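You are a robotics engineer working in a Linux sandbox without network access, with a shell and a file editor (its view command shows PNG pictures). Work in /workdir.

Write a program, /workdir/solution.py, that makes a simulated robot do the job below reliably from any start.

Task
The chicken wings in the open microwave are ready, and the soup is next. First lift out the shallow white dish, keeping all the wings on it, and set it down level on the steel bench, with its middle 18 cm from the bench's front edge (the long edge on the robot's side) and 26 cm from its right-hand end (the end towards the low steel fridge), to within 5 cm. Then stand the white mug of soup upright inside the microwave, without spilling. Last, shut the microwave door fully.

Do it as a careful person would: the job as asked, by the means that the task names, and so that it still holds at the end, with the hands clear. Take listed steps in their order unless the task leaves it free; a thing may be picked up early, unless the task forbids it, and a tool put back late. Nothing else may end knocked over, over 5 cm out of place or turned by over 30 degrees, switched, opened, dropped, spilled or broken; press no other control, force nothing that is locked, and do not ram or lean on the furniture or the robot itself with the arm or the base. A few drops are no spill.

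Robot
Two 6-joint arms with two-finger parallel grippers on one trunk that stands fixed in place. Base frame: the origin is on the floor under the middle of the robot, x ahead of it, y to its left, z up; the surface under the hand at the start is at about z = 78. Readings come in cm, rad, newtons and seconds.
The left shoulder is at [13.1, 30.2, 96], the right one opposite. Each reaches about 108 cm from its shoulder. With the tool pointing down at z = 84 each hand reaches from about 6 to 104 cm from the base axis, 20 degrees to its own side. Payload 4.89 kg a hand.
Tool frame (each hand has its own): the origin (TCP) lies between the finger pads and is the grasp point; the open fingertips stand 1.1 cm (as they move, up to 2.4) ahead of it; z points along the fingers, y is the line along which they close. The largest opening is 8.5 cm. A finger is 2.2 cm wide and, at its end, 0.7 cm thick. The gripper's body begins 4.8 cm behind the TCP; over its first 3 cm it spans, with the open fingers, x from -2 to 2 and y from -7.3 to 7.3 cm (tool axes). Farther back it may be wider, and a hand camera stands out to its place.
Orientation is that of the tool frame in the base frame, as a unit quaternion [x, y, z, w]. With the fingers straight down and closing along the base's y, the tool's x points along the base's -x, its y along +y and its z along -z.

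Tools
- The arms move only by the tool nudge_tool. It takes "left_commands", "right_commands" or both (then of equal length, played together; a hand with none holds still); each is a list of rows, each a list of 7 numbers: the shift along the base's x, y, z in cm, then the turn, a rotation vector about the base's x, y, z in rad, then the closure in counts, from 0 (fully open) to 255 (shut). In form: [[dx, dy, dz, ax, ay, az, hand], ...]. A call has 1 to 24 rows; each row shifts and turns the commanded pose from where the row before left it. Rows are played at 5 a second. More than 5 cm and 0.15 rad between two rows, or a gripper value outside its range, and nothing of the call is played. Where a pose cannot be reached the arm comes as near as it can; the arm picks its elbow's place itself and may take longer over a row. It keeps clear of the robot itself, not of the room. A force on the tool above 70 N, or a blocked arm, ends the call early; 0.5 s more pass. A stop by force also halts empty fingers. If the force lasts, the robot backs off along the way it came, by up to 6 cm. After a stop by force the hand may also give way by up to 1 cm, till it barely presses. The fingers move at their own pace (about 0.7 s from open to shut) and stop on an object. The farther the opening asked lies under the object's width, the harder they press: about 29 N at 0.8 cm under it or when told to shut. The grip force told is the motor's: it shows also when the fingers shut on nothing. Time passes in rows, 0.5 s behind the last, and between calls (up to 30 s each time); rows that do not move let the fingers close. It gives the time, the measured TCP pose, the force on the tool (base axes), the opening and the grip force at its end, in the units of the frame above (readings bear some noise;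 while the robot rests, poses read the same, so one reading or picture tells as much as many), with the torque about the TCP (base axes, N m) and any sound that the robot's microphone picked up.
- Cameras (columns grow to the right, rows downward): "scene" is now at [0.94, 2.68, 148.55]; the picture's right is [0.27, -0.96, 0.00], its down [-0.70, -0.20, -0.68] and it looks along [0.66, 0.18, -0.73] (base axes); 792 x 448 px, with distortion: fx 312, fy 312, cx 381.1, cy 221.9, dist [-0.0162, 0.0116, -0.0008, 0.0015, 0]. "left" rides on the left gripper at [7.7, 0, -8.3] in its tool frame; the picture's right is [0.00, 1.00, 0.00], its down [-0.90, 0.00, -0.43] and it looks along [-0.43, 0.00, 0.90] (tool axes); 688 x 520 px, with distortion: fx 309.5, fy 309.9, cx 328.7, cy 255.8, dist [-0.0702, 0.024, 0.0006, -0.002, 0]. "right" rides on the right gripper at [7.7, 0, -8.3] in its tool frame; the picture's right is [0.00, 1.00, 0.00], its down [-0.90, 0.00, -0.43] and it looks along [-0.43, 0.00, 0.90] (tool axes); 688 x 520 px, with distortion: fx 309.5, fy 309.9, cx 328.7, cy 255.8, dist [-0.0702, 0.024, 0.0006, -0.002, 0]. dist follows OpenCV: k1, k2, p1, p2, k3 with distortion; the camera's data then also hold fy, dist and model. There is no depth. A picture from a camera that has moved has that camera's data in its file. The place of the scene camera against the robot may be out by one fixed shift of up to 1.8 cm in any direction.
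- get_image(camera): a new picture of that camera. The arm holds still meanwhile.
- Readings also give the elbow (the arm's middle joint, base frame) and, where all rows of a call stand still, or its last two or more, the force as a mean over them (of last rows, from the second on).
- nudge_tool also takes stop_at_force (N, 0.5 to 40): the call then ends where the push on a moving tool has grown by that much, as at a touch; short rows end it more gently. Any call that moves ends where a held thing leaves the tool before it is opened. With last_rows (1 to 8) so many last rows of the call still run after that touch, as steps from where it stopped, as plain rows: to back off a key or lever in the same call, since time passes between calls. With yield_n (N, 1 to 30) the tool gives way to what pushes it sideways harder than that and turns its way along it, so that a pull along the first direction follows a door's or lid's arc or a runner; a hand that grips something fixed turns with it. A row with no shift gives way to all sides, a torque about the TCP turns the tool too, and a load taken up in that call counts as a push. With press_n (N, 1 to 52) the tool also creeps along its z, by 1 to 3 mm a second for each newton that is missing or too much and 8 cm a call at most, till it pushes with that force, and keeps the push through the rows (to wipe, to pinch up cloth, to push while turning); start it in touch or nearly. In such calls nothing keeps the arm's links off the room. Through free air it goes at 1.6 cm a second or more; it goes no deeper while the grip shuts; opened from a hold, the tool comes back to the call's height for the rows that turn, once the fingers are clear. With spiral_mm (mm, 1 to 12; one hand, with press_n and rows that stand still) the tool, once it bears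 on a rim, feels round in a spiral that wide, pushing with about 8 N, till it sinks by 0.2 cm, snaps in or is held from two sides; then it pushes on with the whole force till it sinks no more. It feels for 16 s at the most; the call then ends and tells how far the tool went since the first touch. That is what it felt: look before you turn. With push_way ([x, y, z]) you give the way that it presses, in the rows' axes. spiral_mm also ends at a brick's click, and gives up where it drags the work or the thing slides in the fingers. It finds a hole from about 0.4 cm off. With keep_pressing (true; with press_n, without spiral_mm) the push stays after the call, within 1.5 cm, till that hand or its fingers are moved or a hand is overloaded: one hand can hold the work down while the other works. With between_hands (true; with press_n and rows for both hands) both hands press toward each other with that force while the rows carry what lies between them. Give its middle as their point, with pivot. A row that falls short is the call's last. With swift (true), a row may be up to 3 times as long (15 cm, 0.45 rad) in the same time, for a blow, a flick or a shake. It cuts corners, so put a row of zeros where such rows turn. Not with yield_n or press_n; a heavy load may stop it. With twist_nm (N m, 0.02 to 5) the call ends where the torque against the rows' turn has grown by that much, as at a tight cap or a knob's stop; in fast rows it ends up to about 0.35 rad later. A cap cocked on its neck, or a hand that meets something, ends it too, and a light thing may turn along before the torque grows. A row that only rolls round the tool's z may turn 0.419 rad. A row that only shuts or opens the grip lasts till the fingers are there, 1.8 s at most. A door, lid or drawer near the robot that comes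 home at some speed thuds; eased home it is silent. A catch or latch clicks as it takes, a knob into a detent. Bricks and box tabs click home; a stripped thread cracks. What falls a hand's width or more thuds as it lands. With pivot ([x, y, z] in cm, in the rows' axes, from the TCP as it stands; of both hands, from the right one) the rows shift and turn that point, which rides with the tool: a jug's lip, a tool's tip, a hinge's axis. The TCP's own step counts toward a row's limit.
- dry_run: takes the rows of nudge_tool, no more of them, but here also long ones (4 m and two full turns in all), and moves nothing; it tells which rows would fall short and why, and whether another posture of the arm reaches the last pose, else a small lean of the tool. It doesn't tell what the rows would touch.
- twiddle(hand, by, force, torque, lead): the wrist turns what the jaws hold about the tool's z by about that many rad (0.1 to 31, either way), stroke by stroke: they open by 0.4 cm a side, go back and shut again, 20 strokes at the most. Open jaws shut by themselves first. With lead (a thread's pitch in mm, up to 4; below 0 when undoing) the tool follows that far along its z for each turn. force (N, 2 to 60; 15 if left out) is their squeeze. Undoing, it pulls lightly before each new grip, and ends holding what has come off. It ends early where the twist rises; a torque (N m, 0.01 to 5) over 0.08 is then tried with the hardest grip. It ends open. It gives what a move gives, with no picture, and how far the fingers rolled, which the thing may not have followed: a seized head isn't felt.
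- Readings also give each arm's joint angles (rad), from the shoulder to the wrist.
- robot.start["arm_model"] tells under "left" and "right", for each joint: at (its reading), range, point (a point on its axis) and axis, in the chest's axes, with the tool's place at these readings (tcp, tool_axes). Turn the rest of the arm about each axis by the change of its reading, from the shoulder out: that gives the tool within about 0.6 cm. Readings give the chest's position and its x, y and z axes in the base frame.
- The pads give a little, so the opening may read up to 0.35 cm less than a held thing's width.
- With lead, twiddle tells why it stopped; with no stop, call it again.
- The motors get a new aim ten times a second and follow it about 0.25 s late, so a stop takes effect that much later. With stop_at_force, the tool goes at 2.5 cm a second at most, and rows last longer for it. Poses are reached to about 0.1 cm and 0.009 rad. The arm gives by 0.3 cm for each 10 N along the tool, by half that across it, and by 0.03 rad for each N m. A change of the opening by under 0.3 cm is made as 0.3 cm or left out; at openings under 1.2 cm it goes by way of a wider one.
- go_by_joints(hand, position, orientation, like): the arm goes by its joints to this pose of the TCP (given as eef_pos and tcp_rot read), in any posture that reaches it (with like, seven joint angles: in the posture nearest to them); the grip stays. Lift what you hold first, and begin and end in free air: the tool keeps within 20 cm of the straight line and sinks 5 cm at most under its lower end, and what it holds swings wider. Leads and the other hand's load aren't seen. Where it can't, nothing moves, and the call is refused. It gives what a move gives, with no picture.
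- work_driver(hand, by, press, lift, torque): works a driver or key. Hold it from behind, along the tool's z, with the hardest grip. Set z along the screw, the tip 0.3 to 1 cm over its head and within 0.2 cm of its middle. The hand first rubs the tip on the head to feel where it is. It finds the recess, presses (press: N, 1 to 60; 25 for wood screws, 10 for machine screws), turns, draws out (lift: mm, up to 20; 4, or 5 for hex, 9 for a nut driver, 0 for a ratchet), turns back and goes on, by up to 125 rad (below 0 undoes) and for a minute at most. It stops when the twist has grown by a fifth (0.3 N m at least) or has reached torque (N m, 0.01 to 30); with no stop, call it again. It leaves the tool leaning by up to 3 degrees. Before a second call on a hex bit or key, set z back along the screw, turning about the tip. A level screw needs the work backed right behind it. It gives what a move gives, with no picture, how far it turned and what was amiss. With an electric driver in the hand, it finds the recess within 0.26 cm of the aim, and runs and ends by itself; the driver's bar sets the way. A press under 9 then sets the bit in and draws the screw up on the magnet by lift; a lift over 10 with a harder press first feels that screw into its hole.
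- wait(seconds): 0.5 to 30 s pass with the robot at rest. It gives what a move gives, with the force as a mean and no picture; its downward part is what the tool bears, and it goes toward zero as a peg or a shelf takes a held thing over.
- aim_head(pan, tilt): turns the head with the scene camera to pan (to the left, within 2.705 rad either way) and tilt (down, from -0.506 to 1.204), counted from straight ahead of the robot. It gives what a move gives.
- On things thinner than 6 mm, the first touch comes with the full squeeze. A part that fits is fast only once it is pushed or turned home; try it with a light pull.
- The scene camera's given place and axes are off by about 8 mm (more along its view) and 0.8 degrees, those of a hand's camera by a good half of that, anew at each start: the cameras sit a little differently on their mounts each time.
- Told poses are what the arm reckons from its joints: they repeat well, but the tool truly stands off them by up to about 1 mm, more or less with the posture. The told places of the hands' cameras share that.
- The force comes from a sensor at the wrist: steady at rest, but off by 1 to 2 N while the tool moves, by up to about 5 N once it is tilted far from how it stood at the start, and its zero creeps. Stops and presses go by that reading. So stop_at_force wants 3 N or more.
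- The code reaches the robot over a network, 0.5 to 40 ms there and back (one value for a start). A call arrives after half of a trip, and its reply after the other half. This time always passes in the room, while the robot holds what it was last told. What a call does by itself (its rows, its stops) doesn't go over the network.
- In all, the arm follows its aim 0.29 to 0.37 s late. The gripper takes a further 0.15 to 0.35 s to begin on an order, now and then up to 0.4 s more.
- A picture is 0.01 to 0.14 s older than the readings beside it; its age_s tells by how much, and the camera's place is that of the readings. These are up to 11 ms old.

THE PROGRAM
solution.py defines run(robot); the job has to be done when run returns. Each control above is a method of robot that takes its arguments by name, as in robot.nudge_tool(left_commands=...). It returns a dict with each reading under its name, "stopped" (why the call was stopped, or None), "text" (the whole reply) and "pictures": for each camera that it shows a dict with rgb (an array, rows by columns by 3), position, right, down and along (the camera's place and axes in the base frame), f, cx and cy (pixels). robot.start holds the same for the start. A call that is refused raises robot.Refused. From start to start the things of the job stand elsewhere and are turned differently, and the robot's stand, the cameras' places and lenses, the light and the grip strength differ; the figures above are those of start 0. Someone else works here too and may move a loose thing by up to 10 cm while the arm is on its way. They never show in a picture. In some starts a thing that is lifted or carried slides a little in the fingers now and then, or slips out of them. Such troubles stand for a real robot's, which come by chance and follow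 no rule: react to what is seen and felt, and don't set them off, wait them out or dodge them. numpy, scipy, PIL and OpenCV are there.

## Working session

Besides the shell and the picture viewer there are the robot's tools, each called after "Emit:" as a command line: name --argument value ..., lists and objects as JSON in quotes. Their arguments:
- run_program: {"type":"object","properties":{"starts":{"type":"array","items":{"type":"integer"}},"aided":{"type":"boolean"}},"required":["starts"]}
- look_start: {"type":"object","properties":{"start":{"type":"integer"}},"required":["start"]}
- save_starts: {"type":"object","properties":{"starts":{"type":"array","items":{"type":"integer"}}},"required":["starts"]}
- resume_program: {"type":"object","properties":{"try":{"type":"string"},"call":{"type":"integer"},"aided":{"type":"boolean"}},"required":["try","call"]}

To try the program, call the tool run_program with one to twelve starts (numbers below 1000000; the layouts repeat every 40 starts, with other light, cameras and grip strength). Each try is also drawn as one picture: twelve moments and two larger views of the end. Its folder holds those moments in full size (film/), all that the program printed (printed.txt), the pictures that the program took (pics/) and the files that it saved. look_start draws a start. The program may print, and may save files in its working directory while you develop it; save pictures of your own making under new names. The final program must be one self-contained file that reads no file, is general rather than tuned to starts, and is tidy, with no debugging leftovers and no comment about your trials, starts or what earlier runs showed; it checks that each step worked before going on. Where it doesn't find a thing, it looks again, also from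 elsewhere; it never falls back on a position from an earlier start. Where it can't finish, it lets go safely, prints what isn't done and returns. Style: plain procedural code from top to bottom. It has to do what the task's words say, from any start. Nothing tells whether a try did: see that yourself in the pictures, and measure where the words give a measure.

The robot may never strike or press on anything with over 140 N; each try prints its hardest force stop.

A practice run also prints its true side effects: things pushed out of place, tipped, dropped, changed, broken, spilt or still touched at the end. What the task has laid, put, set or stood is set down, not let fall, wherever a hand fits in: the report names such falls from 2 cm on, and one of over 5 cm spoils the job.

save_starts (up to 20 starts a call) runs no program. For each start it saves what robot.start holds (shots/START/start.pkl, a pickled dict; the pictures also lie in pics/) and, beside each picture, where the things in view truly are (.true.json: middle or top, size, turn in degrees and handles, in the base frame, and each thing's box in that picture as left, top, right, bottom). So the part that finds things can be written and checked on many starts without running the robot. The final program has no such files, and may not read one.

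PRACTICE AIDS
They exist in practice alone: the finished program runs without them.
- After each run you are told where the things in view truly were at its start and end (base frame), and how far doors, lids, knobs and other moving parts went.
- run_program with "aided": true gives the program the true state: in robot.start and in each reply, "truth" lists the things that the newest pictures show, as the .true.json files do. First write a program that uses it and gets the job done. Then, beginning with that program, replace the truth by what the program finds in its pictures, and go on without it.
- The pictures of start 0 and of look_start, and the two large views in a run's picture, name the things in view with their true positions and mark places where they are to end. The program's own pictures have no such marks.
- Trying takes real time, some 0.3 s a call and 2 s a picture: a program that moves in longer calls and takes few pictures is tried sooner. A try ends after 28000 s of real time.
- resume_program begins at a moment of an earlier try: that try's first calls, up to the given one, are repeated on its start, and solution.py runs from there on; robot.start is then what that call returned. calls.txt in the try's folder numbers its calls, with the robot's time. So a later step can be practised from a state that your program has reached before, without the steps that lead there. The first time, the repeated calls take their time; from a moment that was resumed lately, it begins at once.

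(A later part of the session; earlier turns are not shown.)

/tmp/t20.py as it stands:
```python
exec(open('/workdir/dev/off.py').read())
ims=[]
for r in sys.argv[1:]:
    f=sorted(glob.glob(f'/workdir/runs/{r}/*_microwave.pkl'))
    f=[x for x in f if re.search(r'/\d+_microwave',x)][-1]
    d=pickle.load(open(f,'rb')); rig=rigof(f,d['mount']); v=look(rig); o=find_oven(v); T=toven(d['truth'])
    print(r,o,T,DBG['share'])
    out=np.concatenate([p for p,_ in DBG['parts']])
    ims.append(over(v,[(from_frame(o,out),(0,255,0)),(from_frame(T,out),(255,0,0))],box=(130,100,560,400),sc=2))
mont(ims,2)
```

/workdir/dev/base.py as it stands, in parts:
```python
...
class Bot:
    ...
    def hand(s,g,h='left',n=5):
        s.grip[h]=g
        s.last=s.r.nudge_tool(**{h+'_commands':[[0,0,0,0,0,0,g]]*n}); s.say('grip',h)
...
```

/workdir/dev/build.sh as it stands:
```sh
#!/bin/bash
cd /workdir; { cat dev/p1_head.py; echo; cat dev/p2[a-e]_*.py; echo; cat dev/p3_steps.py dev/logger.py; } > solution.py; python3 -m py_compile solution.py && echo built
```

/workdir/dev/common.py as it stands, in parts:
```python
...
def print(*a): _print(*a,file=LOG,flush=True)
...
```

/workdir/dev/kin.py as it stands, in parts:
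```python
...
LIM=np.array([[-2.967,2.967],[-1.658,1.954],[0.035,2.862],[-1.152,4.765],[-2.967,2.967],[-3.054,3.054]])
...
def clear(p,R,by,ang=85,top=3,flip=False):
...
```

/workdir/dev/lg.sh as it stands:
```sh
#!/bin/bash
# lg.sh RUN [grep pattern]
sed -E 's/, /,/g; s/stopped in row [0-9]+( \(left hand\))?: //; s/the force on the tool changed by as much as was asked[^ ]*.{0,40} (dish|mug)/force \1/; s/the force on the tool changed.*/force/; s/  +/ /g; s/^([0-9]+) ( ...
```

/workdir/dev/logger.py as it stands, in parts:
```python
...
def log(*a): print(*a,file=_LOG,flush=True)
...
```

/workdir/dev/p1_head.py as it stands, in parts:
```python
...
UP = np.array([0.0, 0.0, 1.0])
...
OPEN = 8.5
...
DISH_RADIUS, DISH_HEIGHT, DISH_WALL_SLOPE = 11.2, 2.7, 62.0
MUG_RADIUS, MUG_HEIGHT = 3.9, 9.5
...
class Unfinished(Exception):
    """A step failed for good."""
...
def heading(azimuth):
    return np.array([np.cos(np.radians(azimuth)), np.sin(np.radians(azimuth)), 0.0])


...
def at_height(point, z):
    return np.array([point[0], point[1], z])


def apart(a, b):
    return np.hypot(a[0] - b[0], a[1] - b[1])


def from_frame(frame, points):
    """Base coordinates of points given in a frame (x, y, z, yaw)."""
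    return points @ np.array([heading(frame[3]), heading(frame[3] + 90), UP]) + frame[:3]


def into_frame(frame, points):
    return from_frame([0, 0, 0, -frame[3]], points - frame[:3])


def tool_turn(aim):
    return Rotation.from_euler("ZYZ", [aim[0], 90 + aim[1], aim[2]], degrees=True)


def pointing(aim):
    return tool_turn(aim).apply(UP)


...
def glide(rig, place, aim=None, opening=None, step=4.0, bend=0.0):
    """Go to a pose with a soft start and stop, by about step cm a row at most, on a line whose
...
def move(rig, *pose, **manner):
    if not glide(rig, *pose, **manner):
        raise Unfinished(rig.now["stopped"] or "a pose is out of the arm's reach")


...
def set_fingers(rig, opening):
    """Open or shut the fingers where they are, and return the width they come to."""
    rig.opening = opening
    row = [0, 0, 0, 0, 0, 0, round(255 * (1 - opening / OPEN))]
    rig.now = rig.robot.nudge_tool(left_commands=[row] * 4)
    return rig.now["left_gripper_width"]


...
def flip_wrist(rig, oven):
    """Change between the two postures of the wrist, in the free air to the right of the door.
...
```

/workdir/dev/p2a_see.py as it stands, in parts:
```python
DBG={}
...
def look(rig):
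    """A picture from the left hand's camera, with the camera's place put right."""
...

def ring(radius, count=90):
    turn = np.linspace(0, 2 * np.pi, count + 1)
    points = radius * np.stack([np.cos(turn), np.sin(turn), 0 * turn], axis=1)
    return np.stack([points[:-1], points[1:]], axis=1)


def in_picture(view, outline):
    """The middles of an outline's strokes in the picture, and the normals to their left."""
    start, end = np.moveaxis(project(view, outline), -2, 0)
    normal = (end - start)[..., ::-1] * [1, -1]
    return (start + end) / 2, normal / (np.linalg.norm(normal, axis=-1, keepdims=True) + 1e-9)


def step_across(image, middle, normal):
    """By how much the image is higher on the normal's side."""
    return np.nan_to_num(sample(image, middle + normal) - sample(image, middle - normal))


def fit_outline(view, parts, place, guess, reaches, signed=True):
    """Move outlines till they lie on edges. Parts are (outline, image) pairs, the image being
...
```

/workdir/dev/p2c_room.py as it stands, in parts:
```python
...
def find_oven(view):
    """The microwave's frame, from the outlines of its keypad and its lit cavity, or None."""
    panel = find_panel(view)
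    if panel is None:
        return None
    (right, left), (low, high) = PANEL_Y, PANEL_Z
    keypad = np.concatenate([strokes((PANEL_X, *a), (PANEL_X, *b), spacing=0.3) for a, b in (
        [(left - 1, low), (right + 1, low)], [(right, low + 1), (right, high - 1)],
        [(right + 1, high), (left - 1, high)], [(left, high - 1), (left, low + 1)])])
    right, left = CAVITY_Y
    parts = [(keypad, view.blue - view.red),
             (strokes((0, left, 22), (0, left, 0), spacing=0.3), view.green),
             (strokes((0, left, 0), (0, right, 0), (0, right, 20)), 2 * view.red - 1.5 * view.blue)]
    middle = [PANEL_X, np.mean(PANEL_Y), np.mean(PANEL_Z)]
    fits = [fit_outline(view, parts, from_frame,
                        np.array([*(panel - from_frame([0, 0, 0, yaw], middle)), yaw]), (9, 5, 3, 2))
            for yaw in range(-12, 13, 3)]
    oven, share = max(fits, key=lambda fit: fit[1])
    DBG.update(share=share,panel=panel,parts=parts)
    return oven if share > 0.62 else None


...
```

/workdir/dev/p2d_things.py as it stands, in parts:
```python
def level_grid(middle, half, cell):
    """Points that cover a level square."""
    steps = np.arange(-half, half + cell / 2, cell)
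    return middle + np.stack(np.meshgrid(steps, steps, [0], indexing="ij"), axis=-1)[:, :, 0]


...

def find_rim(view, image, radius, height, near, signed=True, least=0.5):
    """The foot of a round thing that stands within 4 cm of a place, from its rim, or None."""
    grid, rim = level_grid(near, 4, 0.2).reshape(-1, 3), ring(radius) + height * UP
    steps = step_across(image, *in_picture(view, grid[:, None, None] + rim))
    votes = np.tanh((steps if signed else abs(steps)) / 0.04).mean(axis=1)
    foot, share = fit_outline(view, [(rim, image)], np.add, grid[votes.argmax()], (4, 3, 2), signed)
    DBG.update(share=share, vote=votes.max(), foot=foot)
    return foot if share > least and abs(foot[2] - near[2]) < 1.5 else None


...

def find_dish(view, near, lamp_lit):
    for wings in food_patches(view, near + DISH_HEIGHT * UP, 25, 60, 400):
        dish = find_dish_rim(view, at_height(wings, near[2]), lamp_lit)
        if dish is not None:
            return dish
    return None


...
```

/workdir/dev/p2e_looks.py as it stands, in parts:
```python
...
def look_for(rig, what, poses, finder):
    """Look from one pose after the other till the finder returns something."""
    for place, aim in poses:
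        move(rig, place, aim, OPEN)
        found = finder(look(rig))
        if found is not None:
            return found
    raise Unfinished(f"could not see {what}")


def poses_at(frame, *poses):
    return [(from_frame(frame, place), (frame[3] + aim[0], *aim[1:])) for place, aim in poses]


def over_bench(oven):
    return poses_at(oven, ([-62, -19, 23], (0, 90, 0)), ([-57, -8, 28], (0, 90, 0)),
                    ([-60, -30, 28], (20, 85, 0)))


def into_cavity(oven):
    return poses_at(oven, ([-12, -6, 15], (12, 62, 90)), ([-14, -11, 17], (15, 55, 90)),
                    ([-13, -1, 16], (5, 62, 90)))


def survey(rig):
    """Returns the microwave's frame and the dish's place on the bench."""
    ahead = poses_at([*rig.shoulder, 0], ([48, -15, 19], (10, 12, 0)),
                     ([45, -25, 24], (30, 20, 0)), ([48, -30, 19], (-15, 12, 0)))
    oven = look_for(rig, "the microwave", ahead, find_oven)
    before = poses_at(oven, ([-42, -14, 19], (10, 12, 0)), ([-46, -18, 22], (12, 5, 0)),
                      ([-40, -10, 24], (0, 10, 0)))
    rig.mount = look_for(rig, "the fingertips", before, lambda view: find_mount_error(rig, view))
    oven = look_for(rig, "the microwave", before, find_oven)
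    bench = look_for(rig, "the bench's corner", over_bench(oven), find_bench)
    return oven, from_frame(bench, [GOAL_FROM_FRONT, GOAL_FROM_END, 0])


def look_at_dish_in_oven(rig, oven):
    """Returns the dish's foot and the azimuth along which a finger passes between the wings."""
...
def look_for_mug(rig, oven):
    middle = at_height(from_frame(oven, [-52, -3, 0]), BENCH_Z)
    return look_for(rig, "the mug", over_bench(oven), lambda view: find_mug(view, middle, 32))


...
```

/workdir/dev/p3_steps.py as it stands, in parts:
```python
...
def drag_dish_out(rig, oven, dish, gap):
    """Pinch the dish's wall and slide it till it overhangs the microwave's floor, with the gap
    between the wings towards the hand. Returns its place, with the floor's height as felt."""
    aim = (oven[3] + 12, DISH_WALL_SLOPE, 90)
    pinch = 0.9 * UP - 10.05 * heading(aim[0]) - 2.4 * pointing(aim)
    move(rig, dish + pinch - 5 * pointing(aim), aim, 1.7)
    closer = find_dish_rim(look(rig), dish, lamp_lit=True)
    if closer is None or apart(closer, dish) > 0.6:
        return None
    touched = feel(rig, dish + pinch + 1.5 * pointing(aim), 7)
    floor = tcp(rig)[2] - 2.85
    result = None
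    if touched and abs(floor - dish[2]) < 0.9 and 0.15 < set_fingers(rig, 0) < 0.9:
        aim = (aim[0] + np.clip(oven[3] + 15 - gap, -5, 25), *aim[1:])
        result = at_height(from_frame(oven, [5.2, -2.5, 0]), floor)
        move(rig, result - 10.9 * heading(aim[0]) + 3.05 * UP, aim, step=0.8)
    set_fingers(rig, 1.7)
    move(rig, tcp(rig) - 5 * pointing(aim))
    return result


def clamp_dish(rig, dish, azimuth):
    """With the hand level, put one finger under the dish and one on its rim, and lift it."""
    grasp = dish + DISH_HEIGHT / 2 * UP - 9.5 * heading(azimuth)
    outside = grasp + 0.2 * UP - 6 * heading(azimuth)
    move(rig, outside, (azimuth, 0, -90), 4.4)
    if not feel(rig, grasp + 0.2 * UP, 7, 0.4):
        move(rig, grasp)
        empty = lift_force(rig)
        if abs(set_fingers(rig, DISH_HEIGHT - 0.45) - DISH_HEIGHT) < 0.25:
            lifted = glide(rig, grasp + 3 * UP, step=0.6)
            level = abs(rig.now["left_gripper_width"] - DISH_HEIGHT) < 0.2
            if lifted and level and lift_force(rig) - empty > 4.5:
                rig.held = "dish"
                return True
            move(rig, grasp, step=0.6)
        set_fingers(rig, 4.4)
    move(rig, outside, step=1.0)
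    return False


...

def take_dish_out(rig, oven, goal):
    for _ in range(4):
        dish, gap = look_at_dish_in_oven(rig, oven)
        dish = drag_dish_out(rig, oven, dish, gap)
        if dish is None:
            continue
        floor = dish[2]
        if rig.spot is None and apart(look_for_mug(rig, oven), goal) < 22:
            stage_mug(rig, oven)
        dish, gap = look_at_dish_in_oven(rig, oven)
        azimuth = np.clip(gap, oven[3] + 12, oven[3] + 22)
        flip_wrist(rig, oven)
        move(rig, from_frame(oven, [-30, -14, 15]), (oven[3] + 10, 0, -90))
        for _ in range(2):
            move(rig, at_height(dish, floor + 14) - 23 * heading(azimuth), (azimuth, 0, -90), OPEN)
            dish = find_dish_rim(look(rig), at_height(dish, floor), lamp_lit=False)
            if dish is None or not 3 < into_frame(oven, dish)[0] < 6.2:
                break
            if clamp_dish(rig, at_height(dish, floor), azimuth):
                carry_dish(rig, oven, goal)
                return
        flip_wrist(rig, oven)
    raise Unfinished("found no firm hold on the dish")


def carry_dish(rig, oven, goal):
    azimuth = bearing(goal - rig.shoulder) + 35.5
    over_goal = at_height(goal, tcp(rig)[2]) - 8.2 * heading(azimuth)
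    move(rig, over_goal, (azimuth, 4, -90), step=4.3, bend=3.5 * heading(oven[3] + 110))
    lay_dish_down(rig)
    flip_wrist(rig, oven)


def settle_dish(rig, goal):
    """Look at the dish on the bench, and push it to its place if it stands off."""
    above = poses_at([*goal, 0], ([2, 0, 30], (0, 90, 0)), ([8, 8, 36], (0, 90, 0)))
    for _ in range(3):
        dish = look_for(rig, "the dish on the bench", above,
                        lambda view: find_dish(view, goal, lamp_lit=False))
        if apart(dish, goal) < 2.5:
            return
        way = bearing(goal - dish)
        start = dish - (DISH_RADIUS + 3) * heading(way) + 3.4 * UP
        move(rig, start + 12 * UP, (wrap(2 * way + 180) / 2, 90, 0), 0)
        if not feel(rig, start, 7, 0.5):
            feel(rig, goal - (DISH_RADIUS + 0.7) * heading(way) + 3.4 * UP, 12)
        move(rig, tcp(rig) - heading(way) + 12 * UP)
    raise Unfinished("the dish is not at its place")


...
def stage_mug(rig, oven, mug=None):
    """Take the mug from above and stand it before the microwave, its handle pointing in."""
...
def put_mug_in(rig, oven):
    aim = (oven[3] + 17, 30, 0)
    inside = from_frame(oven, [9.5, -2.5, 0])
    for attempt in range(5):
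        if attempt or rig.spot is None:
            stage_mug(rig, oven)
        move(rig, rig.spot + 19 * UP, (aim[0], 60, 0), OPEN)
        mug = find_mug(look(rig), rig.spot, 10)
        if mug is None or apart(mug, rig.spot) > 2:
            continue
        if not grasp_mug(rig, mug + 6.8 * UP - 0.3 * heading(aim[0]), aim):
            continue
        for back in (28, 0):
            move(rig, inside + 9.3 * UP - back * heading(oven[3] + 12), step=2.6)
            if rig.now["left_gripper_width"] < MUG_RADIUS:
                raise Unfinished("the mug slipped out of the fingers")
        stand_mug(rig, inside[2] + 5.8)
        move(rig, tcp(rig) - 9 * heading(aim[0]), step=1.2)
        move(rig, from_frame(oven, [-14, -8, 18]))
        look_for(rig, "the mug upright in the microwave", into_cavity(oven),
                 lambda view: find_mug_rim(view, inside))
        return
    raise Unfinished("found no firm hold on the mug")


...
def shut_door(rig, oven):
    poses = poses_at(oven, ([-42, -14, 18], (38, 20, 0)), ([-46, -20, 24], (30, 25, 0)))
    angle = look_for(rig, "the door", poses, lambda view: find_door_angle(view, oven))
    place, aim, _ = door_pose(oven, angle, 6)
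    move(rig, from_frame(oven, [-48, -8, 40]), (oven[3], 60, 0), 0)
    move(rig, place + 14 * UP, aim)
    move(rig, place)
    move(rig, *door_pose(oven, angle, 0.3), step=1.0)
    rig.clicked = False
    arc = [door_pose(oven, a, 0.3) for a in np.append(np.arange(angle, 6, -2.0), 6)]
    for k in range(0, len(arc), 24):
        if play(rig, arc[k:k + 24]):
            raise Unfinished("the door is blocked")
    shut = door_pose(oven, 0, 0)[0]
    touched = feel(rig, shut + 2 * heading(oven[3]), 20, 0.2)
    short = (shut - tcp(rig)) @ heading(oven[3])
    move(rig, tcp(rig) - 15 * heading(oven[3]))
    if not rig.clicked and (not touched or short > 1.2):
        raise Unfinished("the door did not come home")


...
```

View /tmp/m.png

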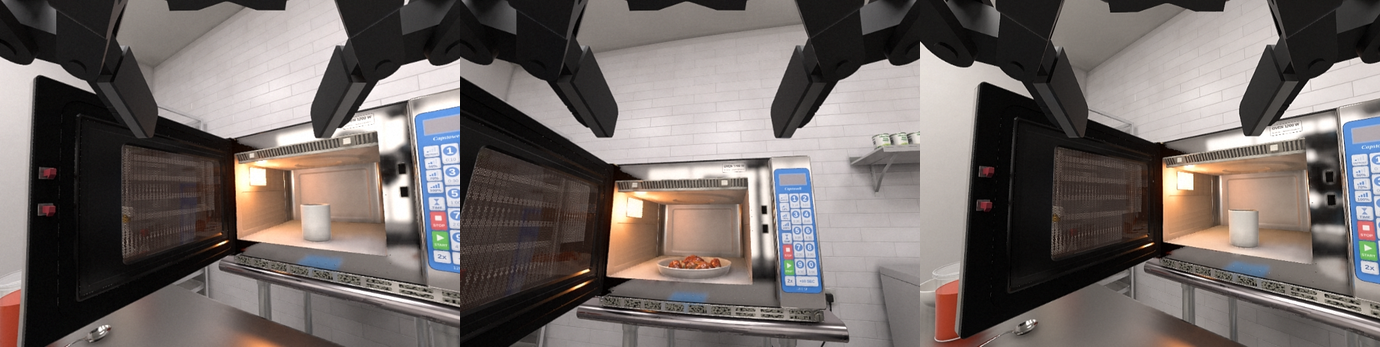

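```bash
cd /workdir; python3 - <<'E'
def sub(f,*pairs):
    s=open(f).read()
    for a,b in pairs:
        assert a in s,(f,a); s=s.replace(a,b)
    open(f,'w').write(s)
sub('dev/p2c_room.py',("share > 0.62","share > 0.6"))
s=open('dev/p2d_things.py').read()
a=s.index('def find_rim'); b=s.index('def find_dish(')
s=s[:a]+'''def find_rim(view, image, rim, near, span, least, signed=True):
    """The foot of a round thing that stands within span of a place, from its rim, or None."""
    grid = level_grid(near, span, 0.2).reshape(-1, 3)
    steps = step_across(image, *in_picture(view, grid[:, None, None] + rim))
    votes = np.tanh((steps if signed else abs(steps)) / 0.04).mean(axis=1)
    foot, share = fit_outline(view, [(rim, image)], np.add, grid[votes.argmax()], (4, 3, 2), signed)
    DBG.update(share=share, vote=votes.max(), foot=foot)
    return foot if share > least and abs(foot[2] - near[2]) < 1.5 else None


def find_dish_rim(view, near, span, lamp_lit):
    """Under the microwave's lamp the rim is brighter than all round it; elsewhere the steel
    may outshine it."""
    rim = ring(DISH_RADIUS, DISH_HEIGHT - 0.25)
    return find_rim(view, view.blue, rim, near, span, 0.36 if lamp_lit else 0.5, signed=lamp_lit)


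def find_mug_rim(view, near):
    """The inner edge of the rim shows best, against the dark inside."""
    return find_rim(view, -view.green, ring(MUG_RADIUS - 0.34, MUG_HEIGHT), near, 4, 0.7)


'''+s[b:]
s=s.replace("find_dish_rim(view, at_height(wings, near[2]), lamp_lit)","find_dish_rim(view, at_height(wings, near[2]), 4, lamp_lit)")
open('dev/p2d_things.py','w').write(s)
sub('dev/p2a_see.py',('''def ring(radius, count=90):
    turn = np.linspace(0, 2 * np.pi, count + 1)
    points = radius * np.stack([np.cos(turn), np.sin(turn), 0 * turn], axis=1)
''','''def ring(radius, height):
    points = np.array([radius * heading(azimuth) + height * UP for azimuth in range(0, 361, 4)])
'''))
sub('dev/p2e_looks.py',('''        move(rig, place, aim, OPEN)
        found = finder''','''        if not glide(rig, place, aim, OPEN) and rig.now["stopped"]:
            raise Unfinished(rig.now["stopped"])
        found = finder'''),("([45, -25, 24], (30, 20, 0))","([48, -5, 24], (20, 20, 0))"))
sub('dev/p3_steps.py',
('''    between the wings towards the hand. Returns its place, with the floor's height as felt."""''',
 '''    between the wings towards the hand. Returns the floor's height as felt, or None."""'''),
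('''    closer = find_dish_rim(look(rig), dish, lamp_lit=True)
    if closer is None or apart(closer, dish) > 0.6:
        return None
''','''    if find_dish_rim(look(rig), dish, 0.4, lamp_lit=True) is None:
        return None
'''),
('''    result = None
    if touched and abs(floor - dish[2]) < 0.9 and 0.15 < set_fingers(rig, 0) < 0.9:
''','''    pinched = touched and abs(floor - dish[2]) < 1.2 and 0.15 < set_fingers(rig, 0) < 0.9
    if pinched:
'''),
('''        result = at_height(from_frame(oven, [5.2, -2.5, 0]), floor)
        move(rig, result - 10.9''','''        front = at_height(from_frame(oven, [5.2, -2.5, 0]), floor)
        move(rig, front - 10.9'''),
("    return result\n","    return floor if pinched else None\n"),
("- 9.5 * heading(azimuth)","- 9.3 * heading(azimuth)"),
("- 8.2 * heading(azimuth)","- 8.8 * heading(azimuth)"),
("apart(dish, goal) < 2.5","apart(dish, goal) < 3"),
('''        for back in (28, 0):
            move(rig, inside + 9.3 * UP - back''','''        for back, height in ((28, 11.5), (0, 9.3)):
            move(rig, inside + height * UP - back'''),
("([-42, -14, 18], (38, 20, 0)), ([-46, -20, 24], (30, 25, 0))","([-46, -6, 20], (28, 28, 0)), ([-50, -12, 26], (20, 30, 0))"),
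)
s=open('dev/p3_steps.py').read()
a=s.index('def take_dish_out'); b=s.index('def carry_dish')
s=s[:a]+'''def take_dish_out(rig, oven, goal):
    floor = None
    for _ in range(8):
        dish, gap = look_at_dish_in_oven(rig, oven)
        if floor is None or not 3 < into_frame(oven, dish)[0] < 6.2:
            floor = drag_dish_out(rig, oven, dish, gap)
            if floor and rig.spot is None and apart(look_for_mug(rig, oven), goal) < 22:
                stage_mug(rig, oven)
            continue
        dish = at_height(dish, floor)
        azimuth = np.clip(gap, oven[3] + 12, oven[3] + 22)
        flip_wrist(rig, oven)
        move(rig, from_frame(oven, [-30, -14, 15]), (oven[3] + 10, 0, -90))
        move(rig, dish + 14 * UP - 23 * heading(azimuth), (azimuth, 0, -90), OPEN)
        still_there = find_dish_rim(look(rig), dish, 0.8, lamp_lit=False) is not None
        if still_there and clamp_dish(rig, dish, azimuth):
            carry_dish(rig, oven, goal)
            return
        move(rig, from_frame(oven, [-30, -14, 15]), (oven[3] + 10, 0, -90))
        flip_wrist(rig, oven)
    raise Unfinished("found no firm hold on the dish")


'''+s[b:]
open('dev/p3_steps.py','w').write(s)
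E
dev/build.sh
cat > /tmp/t26.py <<'E'
import sys; sys.path.insert(0,'/workdir/dev')
exec(open('/workdir/dev/off.py').read())
import kin
sh=[5.9,42,96,0]
for by in (38,43,63,68):
    oven=np.array([98.7,by-8.95,95.3,0]); goal=[42.5,by-38,78,0]
    L=poses_at(sh,([48, -15, 19], (10, 12, 0)),([48, -5, 24], (20, 20, 0)), ([48, -30, 19], (-15, 12, 0))) if by==38 else []
    L+=poses_at(oven,([-42, -14, 19], (10, 12, 0)), ([-46, -18, 22], (12, 5, 0)),([-40, -10, 24], (0, 10, 0)),([-46, -6, 20], (28, 28, 0)), ([-50, -12, 26], (20, 30, 0)),([-38, -12, 16], (0, 80, 0)), ([-44, -18, 20], (10, 75, 0)))+over_bench(oven)+into_cavity(oven)+poses_at(goal,([2, 0, 30], (0, 90, 0)), ([8, 8, 36], (0, 90, 0)))
    for p,a in L:
        c=kin.clear(p,tool_turn(a),by,top=1)
        if c is None or c[0][4]>2.35 or c[0][4]<0.4 or c[1][0][0]<4 or (c[0]<kin.LIM[:,0]+.1).any() or (c[0]>kin.LIM[:,1]-.1).any(): print(by,p,np.array(a),c)
E
python3 /tmp/t26.py
```

```text
built
38 [ 52.7   11.05 117.3 ] [12.  5.  0.] (array([0.68, 0.27, 2.08, 3.78, 2.46, 0.11]), [(10.7, 'upper', 'table')])
38 [ 52.7   23.05 115.3 ] [28. 28.  0.] (array([ 0.47, -0.07,  2.15,  2.91,  2.38,  0.59]), [(10.7, 'upper', 'table')])
38 [ 86.7   23.05 110.3 ] [12. 62. 90.] (array([ 0.11,  0.59,  1.09,  2.14,  1.72, -1.28]), [(3.4, 'w1', 'door')])
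38 [ 85.7   28.05 111.3 ] [ 5. 62. 90.] (array([ 0.02,  0.52,  1.18,  2.18,  1.62, -1.47]), [(-1.7, 'w1', 'door')])
43 [ 86.7   28.05 110.3 ] [12. 62. 90.] (array([ 0.04,  0.56,  1.14,  2.17,  1.69, -1.35]), [(3.8, 'w1', 'door')])
43 [ 85.7   33.05 111.3 ] [ 5. 62. 90.] (array([-0.05,  0.49,  1.22,  2.2 ,  1.59, -1.54]), [(-1.3, 'w1', 'door')])
63 [ 85.7   53.05 111.3 ] [ 5. 62. 90.] (array([-0.34,  0.49,  1.22,  2.18,  1.45, -1.8 ]), [(1.4, 'w1', 'door')])
68 [ 85.7   58.05 111.3 ] [ 5. 62. 90.] (array([-0.41,  0.51,  1.18,  2.16,  1.42, -1.86]), [(2.3, 'w1', 'door')])
```

```bash
cd /workdir; cat > /tmp/t27.py <<'E'
import sys; sys.path.insert(0,'/workdir/dev')
exec(open('/workdir/dev/off.py').read())
import kin
for p,a in (([-12,-8,18],(5,65,90)),([-11,-7,18],(22,66,90)),([-14, -11, 17], (15, 55, 90))):
  for by in (38,63):
    oven=np.array([98.7,by-8.95,95.3,0]); print(p,a,by,kin.clear(from_frame(oven,p),tool_turn(a),by,top=2)[1])
by=43; oven=np.array([98.7,by-8.95,95.3,0])
for X in (12.6,16,20):
  for Y in (-7,-2.65,2,6.5):
    o=[]
    for az in (0,12,25,40):
        aim=(az,62,90); p=from_frame(oven,[X,Y,0])+0.9*UP-10.05*heading(az)-2.4*pointing(aim)
        c=[kin.clear(p-k*pointing(aim),tool_turn(aim),by,top=9) for k in (0,5)]
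        c=[x for s in c if s for x in s[1] if x[2]!='floor']
        o.append((az,)+min(c) if c else None)
    print(X,Y,o)
E
python3 /tmp/t27.py
```

```text
[-12, -8, 18] (5, 65, 90) 38 [(5.3, 'w1', 'door'), (5.5, 'fore', 'door')]
[-12, -8, 18] (5, 65, 90) 63 [(7.9, 'w1', 'door'), (8.2, 'link', 'top')]
[-11, -7, 18] (22, 66, 90) 38 [(6.0, 'fore', 'door'), (7.2, 'link', 'top')]
[-11, -7, 18] (22, 66, 90) 63 [(7.2, 'link', 'top'), (9.6, 'w1', 'door')]
[-14, -11, 17] (15, 55, 90) 38 [(8.6, 'fore', 'door'), (8.8, 'w1', 'door')]
[-14, -11, 17] (15, 55, 90) 63 [(10.7, 'upper', 'table'), (11.3, 'w1', 'door')]
12.6 -7 [(0, 3.2, 'body', 'top'), (12, 2.8, 'body', 'top'), (25, 1.5, 'body', 'rwall'), None]
12.6 -2.65 [(0, -0.5, 'w1', 'door'), (12, 2.8, 'body', 'top'), (25, 1.6, 'body', 'top'), None]
12.6 2 [(0, -4.3, 'w1', 'door'), (12, -0.2, 'w1', 'door'), (25, 1.6, 'body', 'top'), None]
12.6 6.5 [(0, -4.3, 'w1', 'door'), (12, -4.2, 'w1', 'door'), (25, 0.2, 'w1', 'door'), (40, -1.0, 'body', 'top')]
16 -7 [(0, 0.2, 'body', 'top'), (12, -0.2, 'body', 'top'), None, None]
16 -2.65 [(0, -0.2, 'w1', 'door'), (12, -0.2, 'body', 'top'), None, None]
16 2 [(0, -4.3, 'w1', 'door'), (12, -0.2, 'body', 'top'), (25, -1.4, 'body', 'top'), None]
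16 6.5 [(0, -4.3, 'w1', 'door'), (12, -3.9, 'w1', 'door'), (25, -1.4, 'body', 'top'), None]
20 -7 [None, None, None, None]
20 -2.65 [None, None, None, None]
20 2 [(0, -4.0, 'w1', 'door'), None, None, None]
20 6.5 [(0, -4.3, 'w1', 'door'), None, None, None]
```

```bash
cd /workdir; python3 - <<'E'
import glob,re,numpy as np
n=0
for f in sorted(glob.glob('runs/*/log.txt')):
    last={}; n+=1
    for l in open(f):
        p=re.search(r' p \[(.*?)\]',l)
        if not p: continue
        p=np.array(eval(p[1]))
        for k in ('mug','dish'):
            m=re.search(k+r' ?\[(.*?)\]',l)
            if not m: continue
            c=np.array(eval(m[1]))
            if k in last and np.linalg.norm(c-last[k][0])>1 and np.linalg.norm(last[k][1]-last[k][0])>14 : print(f,k,last[k][0],c,l[:40])
            last[k]=(c,p)
print(n)
E
python3 - <<'E'
s=open('/workdir/dev/p2e_looks.py').read()
s=s.replace("([-13, -1, 16], (5, 62, 90))","([-11, -7, 18], (22, 66, 90))")
open('/workdir/dev/p2e_looks.py','w').write(s)
s=open('/workdir/dev/p3_steps.py').read()
s=s.replace("""    aim = (oven[3] + 12, DISH_WALL_SLOPE, 90)
""","""    clear_of_door = np.clip(16 + 2 * into_frame(oven, dish)[1], 12, 28)
    aim = (oven[3] + clear_of_door, DISH_WALL_SLOPE, 90)
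""")
s=s.replace("aim = (aim[0] + np.clip(oven[3] + 15 - gap, -5, 25), *aim[1:])","aim = (oven[3] + np.clip(clear_of_door + oven[3] + 15 - gap, 7, 37), *aim[1:])")
open('/workdir/dev/p3_steps.py','w').write(s)
E
dev/build.sh
```

```text
runs/019_start102/log.txt dish [38.4 10.6 79.4] [41.2 10.5 79.4] 51 feel/settle_dish 133.7 p [28.99, 11.2
44
built
```

Emit:
run_program --starts '[100,102,104,113,114,115]' --aided true

```text
start 100: the program ran to its end; ended at 223 s after 92 calls; force stops 0; side effects: none; picture: runs/024_start100/film.png
truly, at the start (base frame, cm): wing dish middle [111.3, 31.4, 96.7], turned -90.0 degrees; prep bench top [59.5, 43.0, 78.0], turned -90.0 degrees; mug middle [31.9, 34.8, 82.7], turned 57.0 degrees; microwave top [118.9, 33.8, 95.3], turned -90.0 degrees; microwave door middle [75.4, 52.3, 108.2], turned to 85.0 degrees (shut 0.0, open 105.0); dial middle [64.0, -15.0, 82.8], turned to 0.0 degrees (shut 0.0, open 355.0); kitchen timer middle [64.0, -15.0, 79.7], turned -110.0 degrees
truly, at the end (base frame, cm): wing dish middle [43.1, 5.2, 79.4], turned -90.0 degrees; prep bench top [59.5, 43.0, 78.0], turned -90.0 degrees; mug middle [110.0, 32.1, 100.1], turned 16.0 degrees; microwave door middle [96.9, 32.3, 108.2], turned to 0.0 degrees (shut 0.0, open 105.0); defrost key middle [96.0, 7.8, 114.8], slid to -0.0 (shut 0.0, open 0.2); half power key middle [96.0, 7.8, 112.8], slid to -0.0 (shut 0.0, open 0.2); number one key middle [96.0, 5.5, 114.1], slid to -0.0 (shut 0.0, open 0.2); medium power key middle [96.0, 7.8, 110.7], slid to -0.0 (shut 0.0, open 0.2); full power key middle [96.0, 7.8, 108.7], slid to -0.0 (shut 0.0, open 0.2); number two key middle [96.0, 3.3, 114.1], slid to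 -0.0 (shut 0.0, open 0.2); number three key middle [96.0, 5.5, 110.6], slid to -0.0 (shut 0.0, open 0.2); number four key middle [96.0, 3.3, 110.6], slid to -0.0 (shut 0.0, open 0.2); time key middle [96.0, 7.8, 105.9], slid to -0.0 (shut 0.0, open 0.2); number five key middle [96.0, 5.5, 107.1], slid to -0.0 (shut 0.0, open 0.2); number six key middle [96.0, 3.3, 107.1], slid to -0.0 (shut 0.0, open 0.2); stop key middle [96.0, 7.8, 103.1], slid to -0.0 (shut 0.0, open 0.2)
truly, parts that move: microwave door turns from 0 (shut) to 105 (open) degrees: 85 at the start, -0 to 85 on the way, 0 at the end; dial turns from 0 (shut) to 355 (open) degrees: 0 at the start, 0 to 0 on the way, 0 at the end; defrost key slides from 0 (shut) to 2 (open) mm: -0 at the start, -0 to -0 on the way, -0 at the end; half power key slides from 0 (shut) to 2 (open) mm: -0 at the start, -0 to -0 on the way, -0 at the end; medium power key slides from 0 (shut) to 2 (open) mm: -0 at the start, -0 to -0 on the way, -0 at the end; full power key slides from 0 (shut) to 2 (open) mm: -0 at the start, -0 to -0 on the way, -0 at the end; number one key slides from 0 (shut) to 2 (open) mm: -0 at the start, -0 to -0 on the way, -0 at the end; time key slides from 0 (shut) to 2 (open) mm: -0 at the start, -0 to -0 on the way, -0 at the end
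Done: the dish is on the bench, the mug is in the microwave, the door is shut.

start 102: the program ran to its end; ended at 244 s after 99 calls; force stops 0; side effects: none; picture: runs/024_start102/film.png
truly, at the start (base frame, cm): wing dish middle [111.2, 36.4, 96.7], turned -90.0 degrees; prep bench top [59.5, 48.0, 78.0], turned -90.0 degrees; mug middle [41.5, 32.9, 82.7], turned -58.0 degrees; microwave door middle [75.4, 57.3, 108.2], turned to 85.0 degrees (shut 0.0, open 105.0); dial middle [64.0, -10.0, 82.8], turned to 0.0 degrees (shut 0.0, open 355.0); kitchen timer middle [64.0, -10.0, 79.7], turned -110.0 degrees; tongs middle [36.5, 65.5, 79.5], turned -90.0 degrees; microfibre cloth middle [59.5, 44.5, 78.3], its own corners [[51.4, 51.6, 78.1], [51.3, 51.0, 78.3], [51.8, 51.1, 78.4], [52.1, 51.4, 78.6]], 27% lying open
truly, at the end (base frame, cm): wing dish middle [41.2, 10.7, 79.4], turned -84.0 degrees; prep bench top [59.5, 48.0, 78.0], turned -90.0 degrees; mug middle [110.0, 37.3, 100.1], turned 17.0 degrees; microwave door middle [96.9, 37.4, 108.2], turned to 0.0 degrees (shut 0.0, open 105.0); defrost key middle [96.0, 12.8, 114.8], slid to -0.0 (shut 0.0, open 0.2); half power key middle [96.0, 12.8, 112.8], slid to -0.0 (shut 0.0, open 0.2); number one key middle [96.0, 10.5, 114.1], slid to -0.0 (shut 0.0, open 0.2); medium power key middle [96.0, 12.8, 110.7], slid to -0.0 (shut 0.0, open 0.2); full power key middle [96.0, 12.8, 108.7], slid to -0.0 (shut 0.0, open 0.2); number two key middle [96.0, 8.3, 114.1], slid to -0.0 (shut 0.0, open 0.2); number three key middle [96.0, 10.5, 110.6], slid to -0.0 (shut 0.0, open 0.2); number four key middle [96.0, 8.3, 110.6], slid to -0.0 (shut 0.0, open 0.2); time key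 middle [96.0, 12.8, 105.9], slid to -0.0 (shut 0.0, open 0.2); number five key middle [96.0, 10.5, 107.1], slid to -0.0 (shut 0.0, open 0.2); number six key middle [96.0, 8.3, 107.1], slid to -0.0 (shut 0.0, open 0.2); stop key middle [96.0, 12.8, 103.1], slid to -0.0 (shut 0.0, open 0.2)
truly, parts that move: microwave door turns from 0 (shut) to 105 (open) degrees: 85 at the start, -0 to 85 on the way, 0 at the end; dial turns from 0 (shut) to 355 (open) degrees: 0 at the start, 0 to 0 on the way, 0 at the end; defrost key slides from 0 (shut) to 2 (open) mm: -0 at the start, -0 to -0 on the way, -0 at the end; half power key slides from 0 (shut) to 2 (open) mm: -0 at the start, -0 to -0 on the way, -0 at the end; medium power key slides from 0 (shut) to 2 (open) mm: -0 at the start, -0 to -0 on the way, -0 at the end; full power key slides from 0 (shut) to 2 (open) mm: -0 at the start, -0 to -0 on the way, -0 at the end; time key slides from 0 (shut) to 2 (open) mm: -0 at the start, -0 to -0 on the way, -0 at the end; number one key slides from 0 (shut) to 2 (open) mm: -0 at the start, -0 to -0 on the way, -0 at the end
Done: the dish is on the bench, the mug is in the microwave, the door is shut.

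start 104: the program ran to its end; ended at 218 s after 90 calls; force stops 0; side effects: none; picture: runs/024_start104/film.png
truly, at the start (base frame, cm): wing dish middle [111.3, 41.4, 96.7], turned -90.0 degrees; prep bench top [59.5, 53.0, 78.0], turned -90.0 degrees; mug middle [43.9, 40.4, 82.7], turned -20.0 degrees; microwave door middle [75.4, 62.3, 108.2], turned to 85.0 degrees (shut 0.0, open 105.0)
truly, at the end (base frame, cm): wing dish middle [43.2, 16.0, 79.4], turned -82.0 degrees; prep bench top [59.5, 53.0, 78.0], turned -90.0 degrees; mug middle [111.7, 41.4, 100.1], turned 15.0 degrees; microwave door middle [96.9, 42.3, 108.2], turned to 0.0 degrees (shut 0.0, open 105.0); defrost key middle [96.0, 17.8, 114.8], slid to -0.0 (shut 0.0, open 0.2); half power key middle [96.0, 17.8, 112.8], slid to -0.0 (shut 0.0, open 0.2); number one key middle [96.0, 15.5, 114.1], slid to -0.0 (shut 0.0, open 0.2); medium power key middle [96.0, 17.8, 110.7], slid to -0.0 (shut 0.0, open 0.2); full power key middle [96.0, 17.8, 108.7], slid to -0.0 (shut 0.0, open 0.2); number two key middle [96.0, 13.3, 114.1], slid to -0.0 (shut 0.0, open 0.2); number three key middle [96.0, 15.5, 110.6], slid to -0.0 (shut 0.0, open 0.2); number four key middle [96.0, 13.3, 110.6], slid to -0.0 (shut 0.0, open 0.2); time key middle [96.0, 17.8, 105.9], slid to -0.0 (shut 0.0, open 0.2); number five key middle [96.0, 15.5, 107.1], slid to -0.0 (shut 0.0, open 0.2); number six key middle [96.0, 13.3, 107.1], slid to -0.0 (shut 0.0, open 0.2); stop key middle [96.0, 17.8, 103.1], slid to -0.0 (shut 0.0, open 0.2)
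truly, parts that move: microwave door turns from 0 (shut) to 105 (open) degrees: 85 at the start, -0 to 85 on the way, 0 at the end; defrost key slides from 0 (shut) to 2 (open) mm: -0 at the start, -0 to -0 on the way, -0 at the end; half power key slides from 0 (shut) to 2 (open) mm: -0 at the start, -0 to -0 on the way, -0 at the end; medium power key slides from 0 (shut) to 2 (open) mm: -0 at the start, -0 to -0 on the way, -0 at the end; full power key slides from 0 (shut) to 2 (open) mm: -0 at the start, -0 to -0 on the way, -0 at the end; number one key slides from 0 (shut) to 2 (open) mm: -0 at the start, -0 to -0 on the way, -0 at the end; number three key slides from 0 (shut) to 2 (open) mm: -0 at the start, -0 to -0 on the way, -0 at the end; time key slides from 0 (shut) to 2 (open) mm: -0 at the start, -0 to -0 on the way, -0 at the end
Done: the dish is on the bench, the mug is in the microwave, the door is shut.

start 113: the program ran to its end; ended at 218 s after 90 calls; force stops 0; side effects: none; picture: runs/024_start113/film.png
truly, at the start (base frame, cm): wing dish middle [111.3, 41.4, 96.7], turned -90.0 degrees; prep bench top [59.5, 53.0, 78.0], turned -90.0 degrees; mug middle [38.0, 47.3, 82.7], turned 3.0 degrees; microwave door middle [75.4, 62.3, 108.2], turned to 85.0 degrees (shut 0.0, open 105.0)
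truly, at the end (base frame, cm): wing dish middle [41.2, 14.8, 79.4], turned -83.0 degrees; prep bench top [59.5, 53.0, 78.0], turned -90.0 degrees; mug middle [110.1, 41.9, 100.1], turned 17.0 degrees; microwave door middle [96.9, 42.3, 108.2], turned to 0.0 degrees (shut 0.0, open 105.0); defrost key middle [96.0, 17.8, 114.8], slid to -0.0 (shut 0.0, open 0.2); half power key middle [96.0, 17.8, 112.8], slid to -0.0 (shut 0.0, open 0.2); number one key middle [96.0, 15.5, 114.1], slid to -0.0 (shut 0.0, open 0.2); medium power key middle [96.0, 17.8, 110.7], slid to -0.0 (shut 0.0, open 0.2); full power key middle [96.0, 17.8, 108.7], slid to -0.0 (shut 0.0, open 0.2); number two key middle [96.0, 13.3, 114.1], slid to -0.0 (shut 0.0, open 0.2); number three key middle [96.0, 15.5, 110.6], slid to -0.0 (shut 0.0, open 0.2); number four key middle [96.0, 13.3, 110.6], slid to -0.0 (shut 0.0, open 0.2); time key middle [96.0, 17.8, 105.9], slid to -0.0 (shut 0.0, open 0.2); number five key middle [96.0, 15.5, 107.1], slid to -0.0 (shut 0.0, open 0.2); number six key middle [96.0, 13.3, 107.1], slid to -0.0 (shut 0.0, open 0.2); stop key middle [96.0, 17.8, 103.1], slid to -0.0 (shut 0.0, open 0.2)
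truly, parts that move: microwave door turns from 0 (shut) to 105 (open) degrees: 85 at the start, -0 to 85 on the way, 0 at the end; time key slides from 0 (shut) to 2 (open) mm: -0 at the start, -0 to -0 on the way, -0 at the end; number seven key slides from 0 (shut) to 2 (open) mm: -0 at the start, -0 to -0 on the way, -0 at the end; defrost key slides from 0 (shut) to 2 (open) mm: -0 at the start, -0 to -0 on the way, -0 at the end; half power key slides from 0 (shut) to 2 (open) mm: -0 at the start, -0 to -0 on the way, -0 at the end; medium power key slides from 0 (shut) to 2 (open) mm: -0 at the start, -0 to -0 on the way, -0 at the end; full power key slides from 0 (shut) to 2 (open) mm: -0 at the start, -0 to -0 on the way, -0 at the end; number one key slides from 0 (shut) to 2 (open) mm: -0 at the start, -0 to -0 on the way, -0 at the end
Done: the dish is on the bench, the mug is in the microwave, the door is shut.

start 114: the program ran to its end; ended at 220 s after 90 calls; force stops 0; side effects: none; picture: runs/024_start114/film.png
truly, at the start (base frame, cm): wing dish middle [111.3, 31.4, 96.7], turned -90.0 degrees; prep bench top [59.5, 43.0, 78.0], turned -90.0 degrees; mug middle [43.6, 26.4, 82.7], turned -6.0 degrees; microwave door middle [75.4, 52.3, 108.2], turned to 85.0 degrees (shut 0.0, open 105.0)
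truly, at the end (base frame, cm): wing dish middle [43.4, 5.0, 79.4], turned -91.0 degrees; prep bench top [59.5, 43.0, 78.0], turned -90.0 degrees; mug middle [110.1, 32.1, 100.1], turned 17.0 degrees; microwave door middle [96.9, 32.3, 108.2], turned to 0.0 degrees (shut 0.0, open 105.0); defrost key middle [96.0, 7.8, 114.8], slid to -0.0 (shut 0.0, open 0.2); half power key middle [96.0, 7.8, 112.8], slid to -0.0 (shut 0.0, open 0.2); number one key middle [96.0, 5.5, 114.1], slid to -0.0 (shut 0.0, open 0.2); medium power key middle [96.0, 7.8, 110.7], slid to -0.0 (shut 0.0, open 0.2); number two key middle [96.0, 3.3, 114.1], slid to -0.0 (shut 0.0, open 0.2); full power key middle [96.0, 7.8, 108.7], slid to -0.0 (shut 0.0, open 0.2); number three key middle [96.0, 5.5, 110.6], slid to -0.0 (shut 0.0, open 0.2); number four key middle [96.0, 3.3, 110.6], slid to -0.0 (shut 0.0, open 0.2); time key middle [96.0, 7.8, 105.9], slid to -0.0 (shut 0.0, open 0.2); number five key middle [96.0, 5.5, 107.1], slid to -0.0 (shut 0.0, open 0.2); number six key middle [96.0, 3.3, 107.1], slid to -0.0 (shut 0.0, open 0.2); stop key middle [96.0, 7.8, 103.1], slid to -0.0 (shut 0.0, open 0.2)
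truly, parts that move: microwave door turns from 0 (shut) to 105 (open) degrees: 85 at the start, -0 to 85 on the way, 0 at the end; defrost key slides from 0 (shut) to 2 (open) mm: -0 at the start, -0 to -0 on the way, -0 at the end; half power key slides from 0 (shut) to 2 (open) mm: -0 at the start, -0 to -0 on the way, -0 at the end; medium power key slides from 0 (shut) to 2 (open) mm: -0 at the start, -0 to -0 on the way, -0 at the end; full power key slides from 0 (shut) to 2 (open) mm: -0 at the start, -0 to -0 on the way, -0 at the end; number one key slides from 0 (shut) to 2 (open) mm: -0 at the start, -0 to -0 on the way, -0 at the end; time key slides from 0 (shut) to 2 (open) mm: -0 at the start, -0 to -0 on the way, -0 at the end; number three key slides from 0 (shut) to 2 (open) mm: -0 at the start, -0 to -0 on the way, -0 at the end
Done: the dish is on the bench, the mug is in the microwave, the door is shut.

start 115: the program ran to its end; ended at 222 s after 90 calls; force stops 0; side effects: none; picture: runs/024_start115/film.png
truly, at the start (base frame, cm): wing dish middle [111.3, 36.4, 96.7], turned -90.0 degrees; prep bench top [59.5, 48.0, 78.0], turned -90.0 degrees; mug middle [37.6, 40.6, 82.7], turned 3.0 degrees; microwave door middle [75.4, 57.3, 108.2], turned to 85.0 degrees (shut 0.0, open 105.0)
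truly, at the end (base frame, cm): wing dish middle [42.7, 10.8, 79.4], turned -85.0 degrees; prep bench top [59.5, 48.0, 78.0], turned -90.0 degrees; mug middle [110.0, 37.5, 100.1], turned 17.0 degrees; microwave door middle [96.9, 37.3, 108.2], turned to 0.0 degrees (shut 0.0, open 105.0); defrost key middle [96.0, 12.8, 114.8], slid to -0.0 (shut 0.0, open 0.2); half power key middle [96.0, 12.8, 112.8], slid to -0.0 (shut 0.0, open 0.2); number one key middle [96.0, 10.5, 114.1], slid to -0.0 (shut 0.0, open 0.2); medium power key middle [96.0, 12.8, 110.7], slid to -0.0 (shut 0.0, open 0.2); full power key middle [96.0, 12.8, 108.7], slid to -0.0 (shut 0.0, open 0.2); number two key middle [96.0, 8.3, 114.1], slid to -0.0 (shut 0.0, open 0.2); number three key middle [96.0, 10.5, 110.6], slid to -0.0 (shut 0.0, open 0.2); number four key middle [96.0, 8.3, 110.6], slid to -0.0 (shut 0.0, open 0.2); time key middle [96.0, 12.8, 105.9], slid to -0.0 (shut 0.0, open 0.2); number five key middle [96.0, 10.5, 107.1], slid to -0.0 (shut 0.0, open 0.2); number six key middle [96.0, 8.3, 107.1], slid to -0.0 (shut 0.0, open 0.2); stop key middle [96.0, 12.8, 103.1], slid to -0.0 (shut 0.0, open 0.2)
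truly, parts that move: microwave door turns from 0 (shut) to 105 (open) degrees: 85 at the start, -0 to 85 on the way, 0 at the end; defrost key slides from 0 (shut) to 2 (open) mm: -0 at the start, -0 to -0 on the way, -0 at the end; half power key slides from 0 (shut) to 2 (open) mm: -0 at the start, -0 to -0 on the way, -0 at the end; medium power key slides from 0 (shut) to 2 (open) mm: -0 at the start, -0 to -0 on the way, -0 at the end; full power key slides from 0 (shut) to 2 (open) mm: -0 at the start, -0 to -0 on the way, -0 at the end; number one key slides from 0 (shut) to 2 (open) mm: -0 at the start, -0 to -0 on the way, -0 at the end; time key slides from 0 (shut) to 2 (open) mm: -0 at the start, -0 to -0 on the way, -0 at the end; number three key slides from 0 (shut) to 2 (open) mm: -0 at the start, -0 to -0 on the way, -0 at the end
Done: the dish is on the bench, the mug is in the microwave, the door is shut.
```

```bash
cd /workdir; python3 dev/stats.py runs/024_*; grep find_oven runs/024_start104/log.txt;  for r in runs/024_*; do echo -n "$(basename $r) "; dev/lg.sh $(basename $r) 'lay_dish_down' | tail -3 | sed -E 's/.* F (\[[^ ]*\]) .*dish(\[[^ ]*).*(7.9:\([^)]*\)[^ ]*).*/\1 \2 \3/' | tr '\n' ' '; echo; done; python3 /tmp/t20.py 024_start104 019_start104
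```

```text
024_start100
    13:look_at_mug_from_a/handle None [0.32, 0.22]
microwave1     oven         6 mean [-0.17  0.21 -0.12 -0.55] max [0.83 0.66 0.75 1.52] qmin [0.72]
fingertips     mount_error   6 qmin [0.78]
microwave      oven         6 mean [ 0.16 -0.   -0.05 -0.69] max [1.66 0.39 0.39 2.65] qmin [0.71]
benchs_corner  bench        6 mean [-0.6   0.36  0.01] max [1.65 0.95 0.48] qmin [0.84 0.72]
dish_in_microw dish_rim    12 mean [-0.04 -0.1   0.03] max [0.12 0.45 0.29] qmin [0.77 0.52]
dish_in_microw gap         12 mean [-8.11] max [11.09] qmin []
drag_dish_out  dish_rim     6 mean [-0.03 -0.16  0.07] max [0.07 0.36 0.2 ] qmin [0.62 0.6 ]
mug            mug_rim     12 mean [ 0.06 -0.19  0.28] max [0.48 0.57 0.63] qmin [0.93 0.91]
take_dish_out  dish_rim     6 mean [0.11 0.3  0.14] max [0.39 0.62 0.39] qmin [0.7  0.85]
dish_on_bench  dish_rim     7 mean [ 0.04  0.04 -0.11] max [0.44 0.36 0.25] qmin [0.62 0.61]
a_free_spot_be free_spot    6 qmin []
look_at_mug_fr mug_rim      7 mean [ 0.11 -0.02  0.23] max [0.32 0.24 0.32] qmin [0.99 0.99]
look_at_mug_fr mug_rim      6 mean [ 0.11 -0.    0.09] max [0.24 0.12 0.29] qmin [1.   0.98]
look_at_mug_fr handle       1 mean [0.] max [0.] qmin [0.32 0.18 1.78]
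put_mug_in     mug_rim      6 mean [0.05 0.04 0.06] max [0.17 0.17 0.15] qmin [1.   0.87]
mug_upright_in mug_rim      6 mean [ 0.05 -0.02 -0.17] max [0.16 0.29 0.44] qmin [0.91 0.91]
door           door_angle   6 mean [-2.33] max [3.5] qmin [0.49]
look_at_mug_fr handle       5 mean [0.] max [0.] qmin [0.39 0.09 4.33]
   SEE find_oven [98.78, 44.16, 95.8, -1.52] q [0.72]
   SEE find_oven [100.36, 43.9, 95.38, -2.65] q [0.71]
024_start100 [0.4,-1.9,-3.8] [43.2,5.2,80.3]-91/6 7.9:(-6.3 -2.7 1.4)/6 [1.5,-1.3,-1.7] [43.1,5.2,79.4]-90/0 7.9:(-6.4 -2.6 0.8)/0 [1.0,-2.7,-1.7] [43.1,5.2,79.4]-90/0 7.9:(-6.4 -2.6 0.8)/0 
024_start102 [-0.3,-1.0,-2.8] [34.3,11.1,79.5]-88/1 7.9:(-6.2 -2.8 0.9)/1 [0.3,-1.2,-2.9] [31.9,11.3,79.5]-88/1 7.9:(-6.2 -2.8 0.9)/1 [0.0,-1.4,-0.4] [32.7,11.1,79.4]-88/0 7.9:(-6.0 -2.8 0.8)/0 
024_start104 [-2.1,0.0,-2.8] [43.5,16.0,80.3]-82/6 7.9:(-6.1 -2.8 1.4)/6 [-0.1,0.1,-0.4] [43.2,16.0,79.4]-82/0 7.9:(-6.2 -2.8 0.8)/0 [-0.8,0.0,-0.4] [43.2,16.0,79.4]-82/0 7.9:(-6.2 -2.8 0.8)/0 
024_start113 [-1.4,0.4,-3.3] [41.4,14.8,80.3]-84/6 7.9:(-6.5 -2.8 1.5)/6 [0.8,0.7,-0.9] [41.2,14.8,79.4]-83/0 7.9:(-6.6 -2.7 0.8)/0 [0.4,0.5,-0.9] [41.2,14.8,79.4]-83/0 7.9:(-6.6 -2.7 0.8)/0 
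024_start114 [1.2,-2.0,-2.6] [43.5,5.0,80.1]-91/5 7.9:(-6.3 -2.7 1.4)/5 [2.3,-2.2,1.1] [43.4,5.0,79.4]-91/0 7.9:(-6.3 -2.7 0.8)/0 [1.8,-2.2,0.3] [43.4,5.0,79.4]-91/0 7.9:(-6.3 -2.7 0.8)/0 
024_start115 [0.8,-0.5,-2.2] [42.9,10.8,80.3]-85/6 7.9:(-6.3 -2.8 1.5)/6 [2.5,0.7,0.0] [42.7,10.8,79.4]-85/0 7.9:(-6.4 -2.7 0.8)/0 [1.5,-0.3,-1.4] [42.7,10.8,79.4]-85/0 7.9:(-6.4 -2.7 0.8)/0 
024_start104 [100.36  43.9   95.38  -2.65] [98.7  44.05 95.3   0.  ] 0.7146464646464646
019_start104 [98.54 44.26 95.82 -0.62] [98.7  44.05 95.3   0.  ] 0.7045454545454546
```

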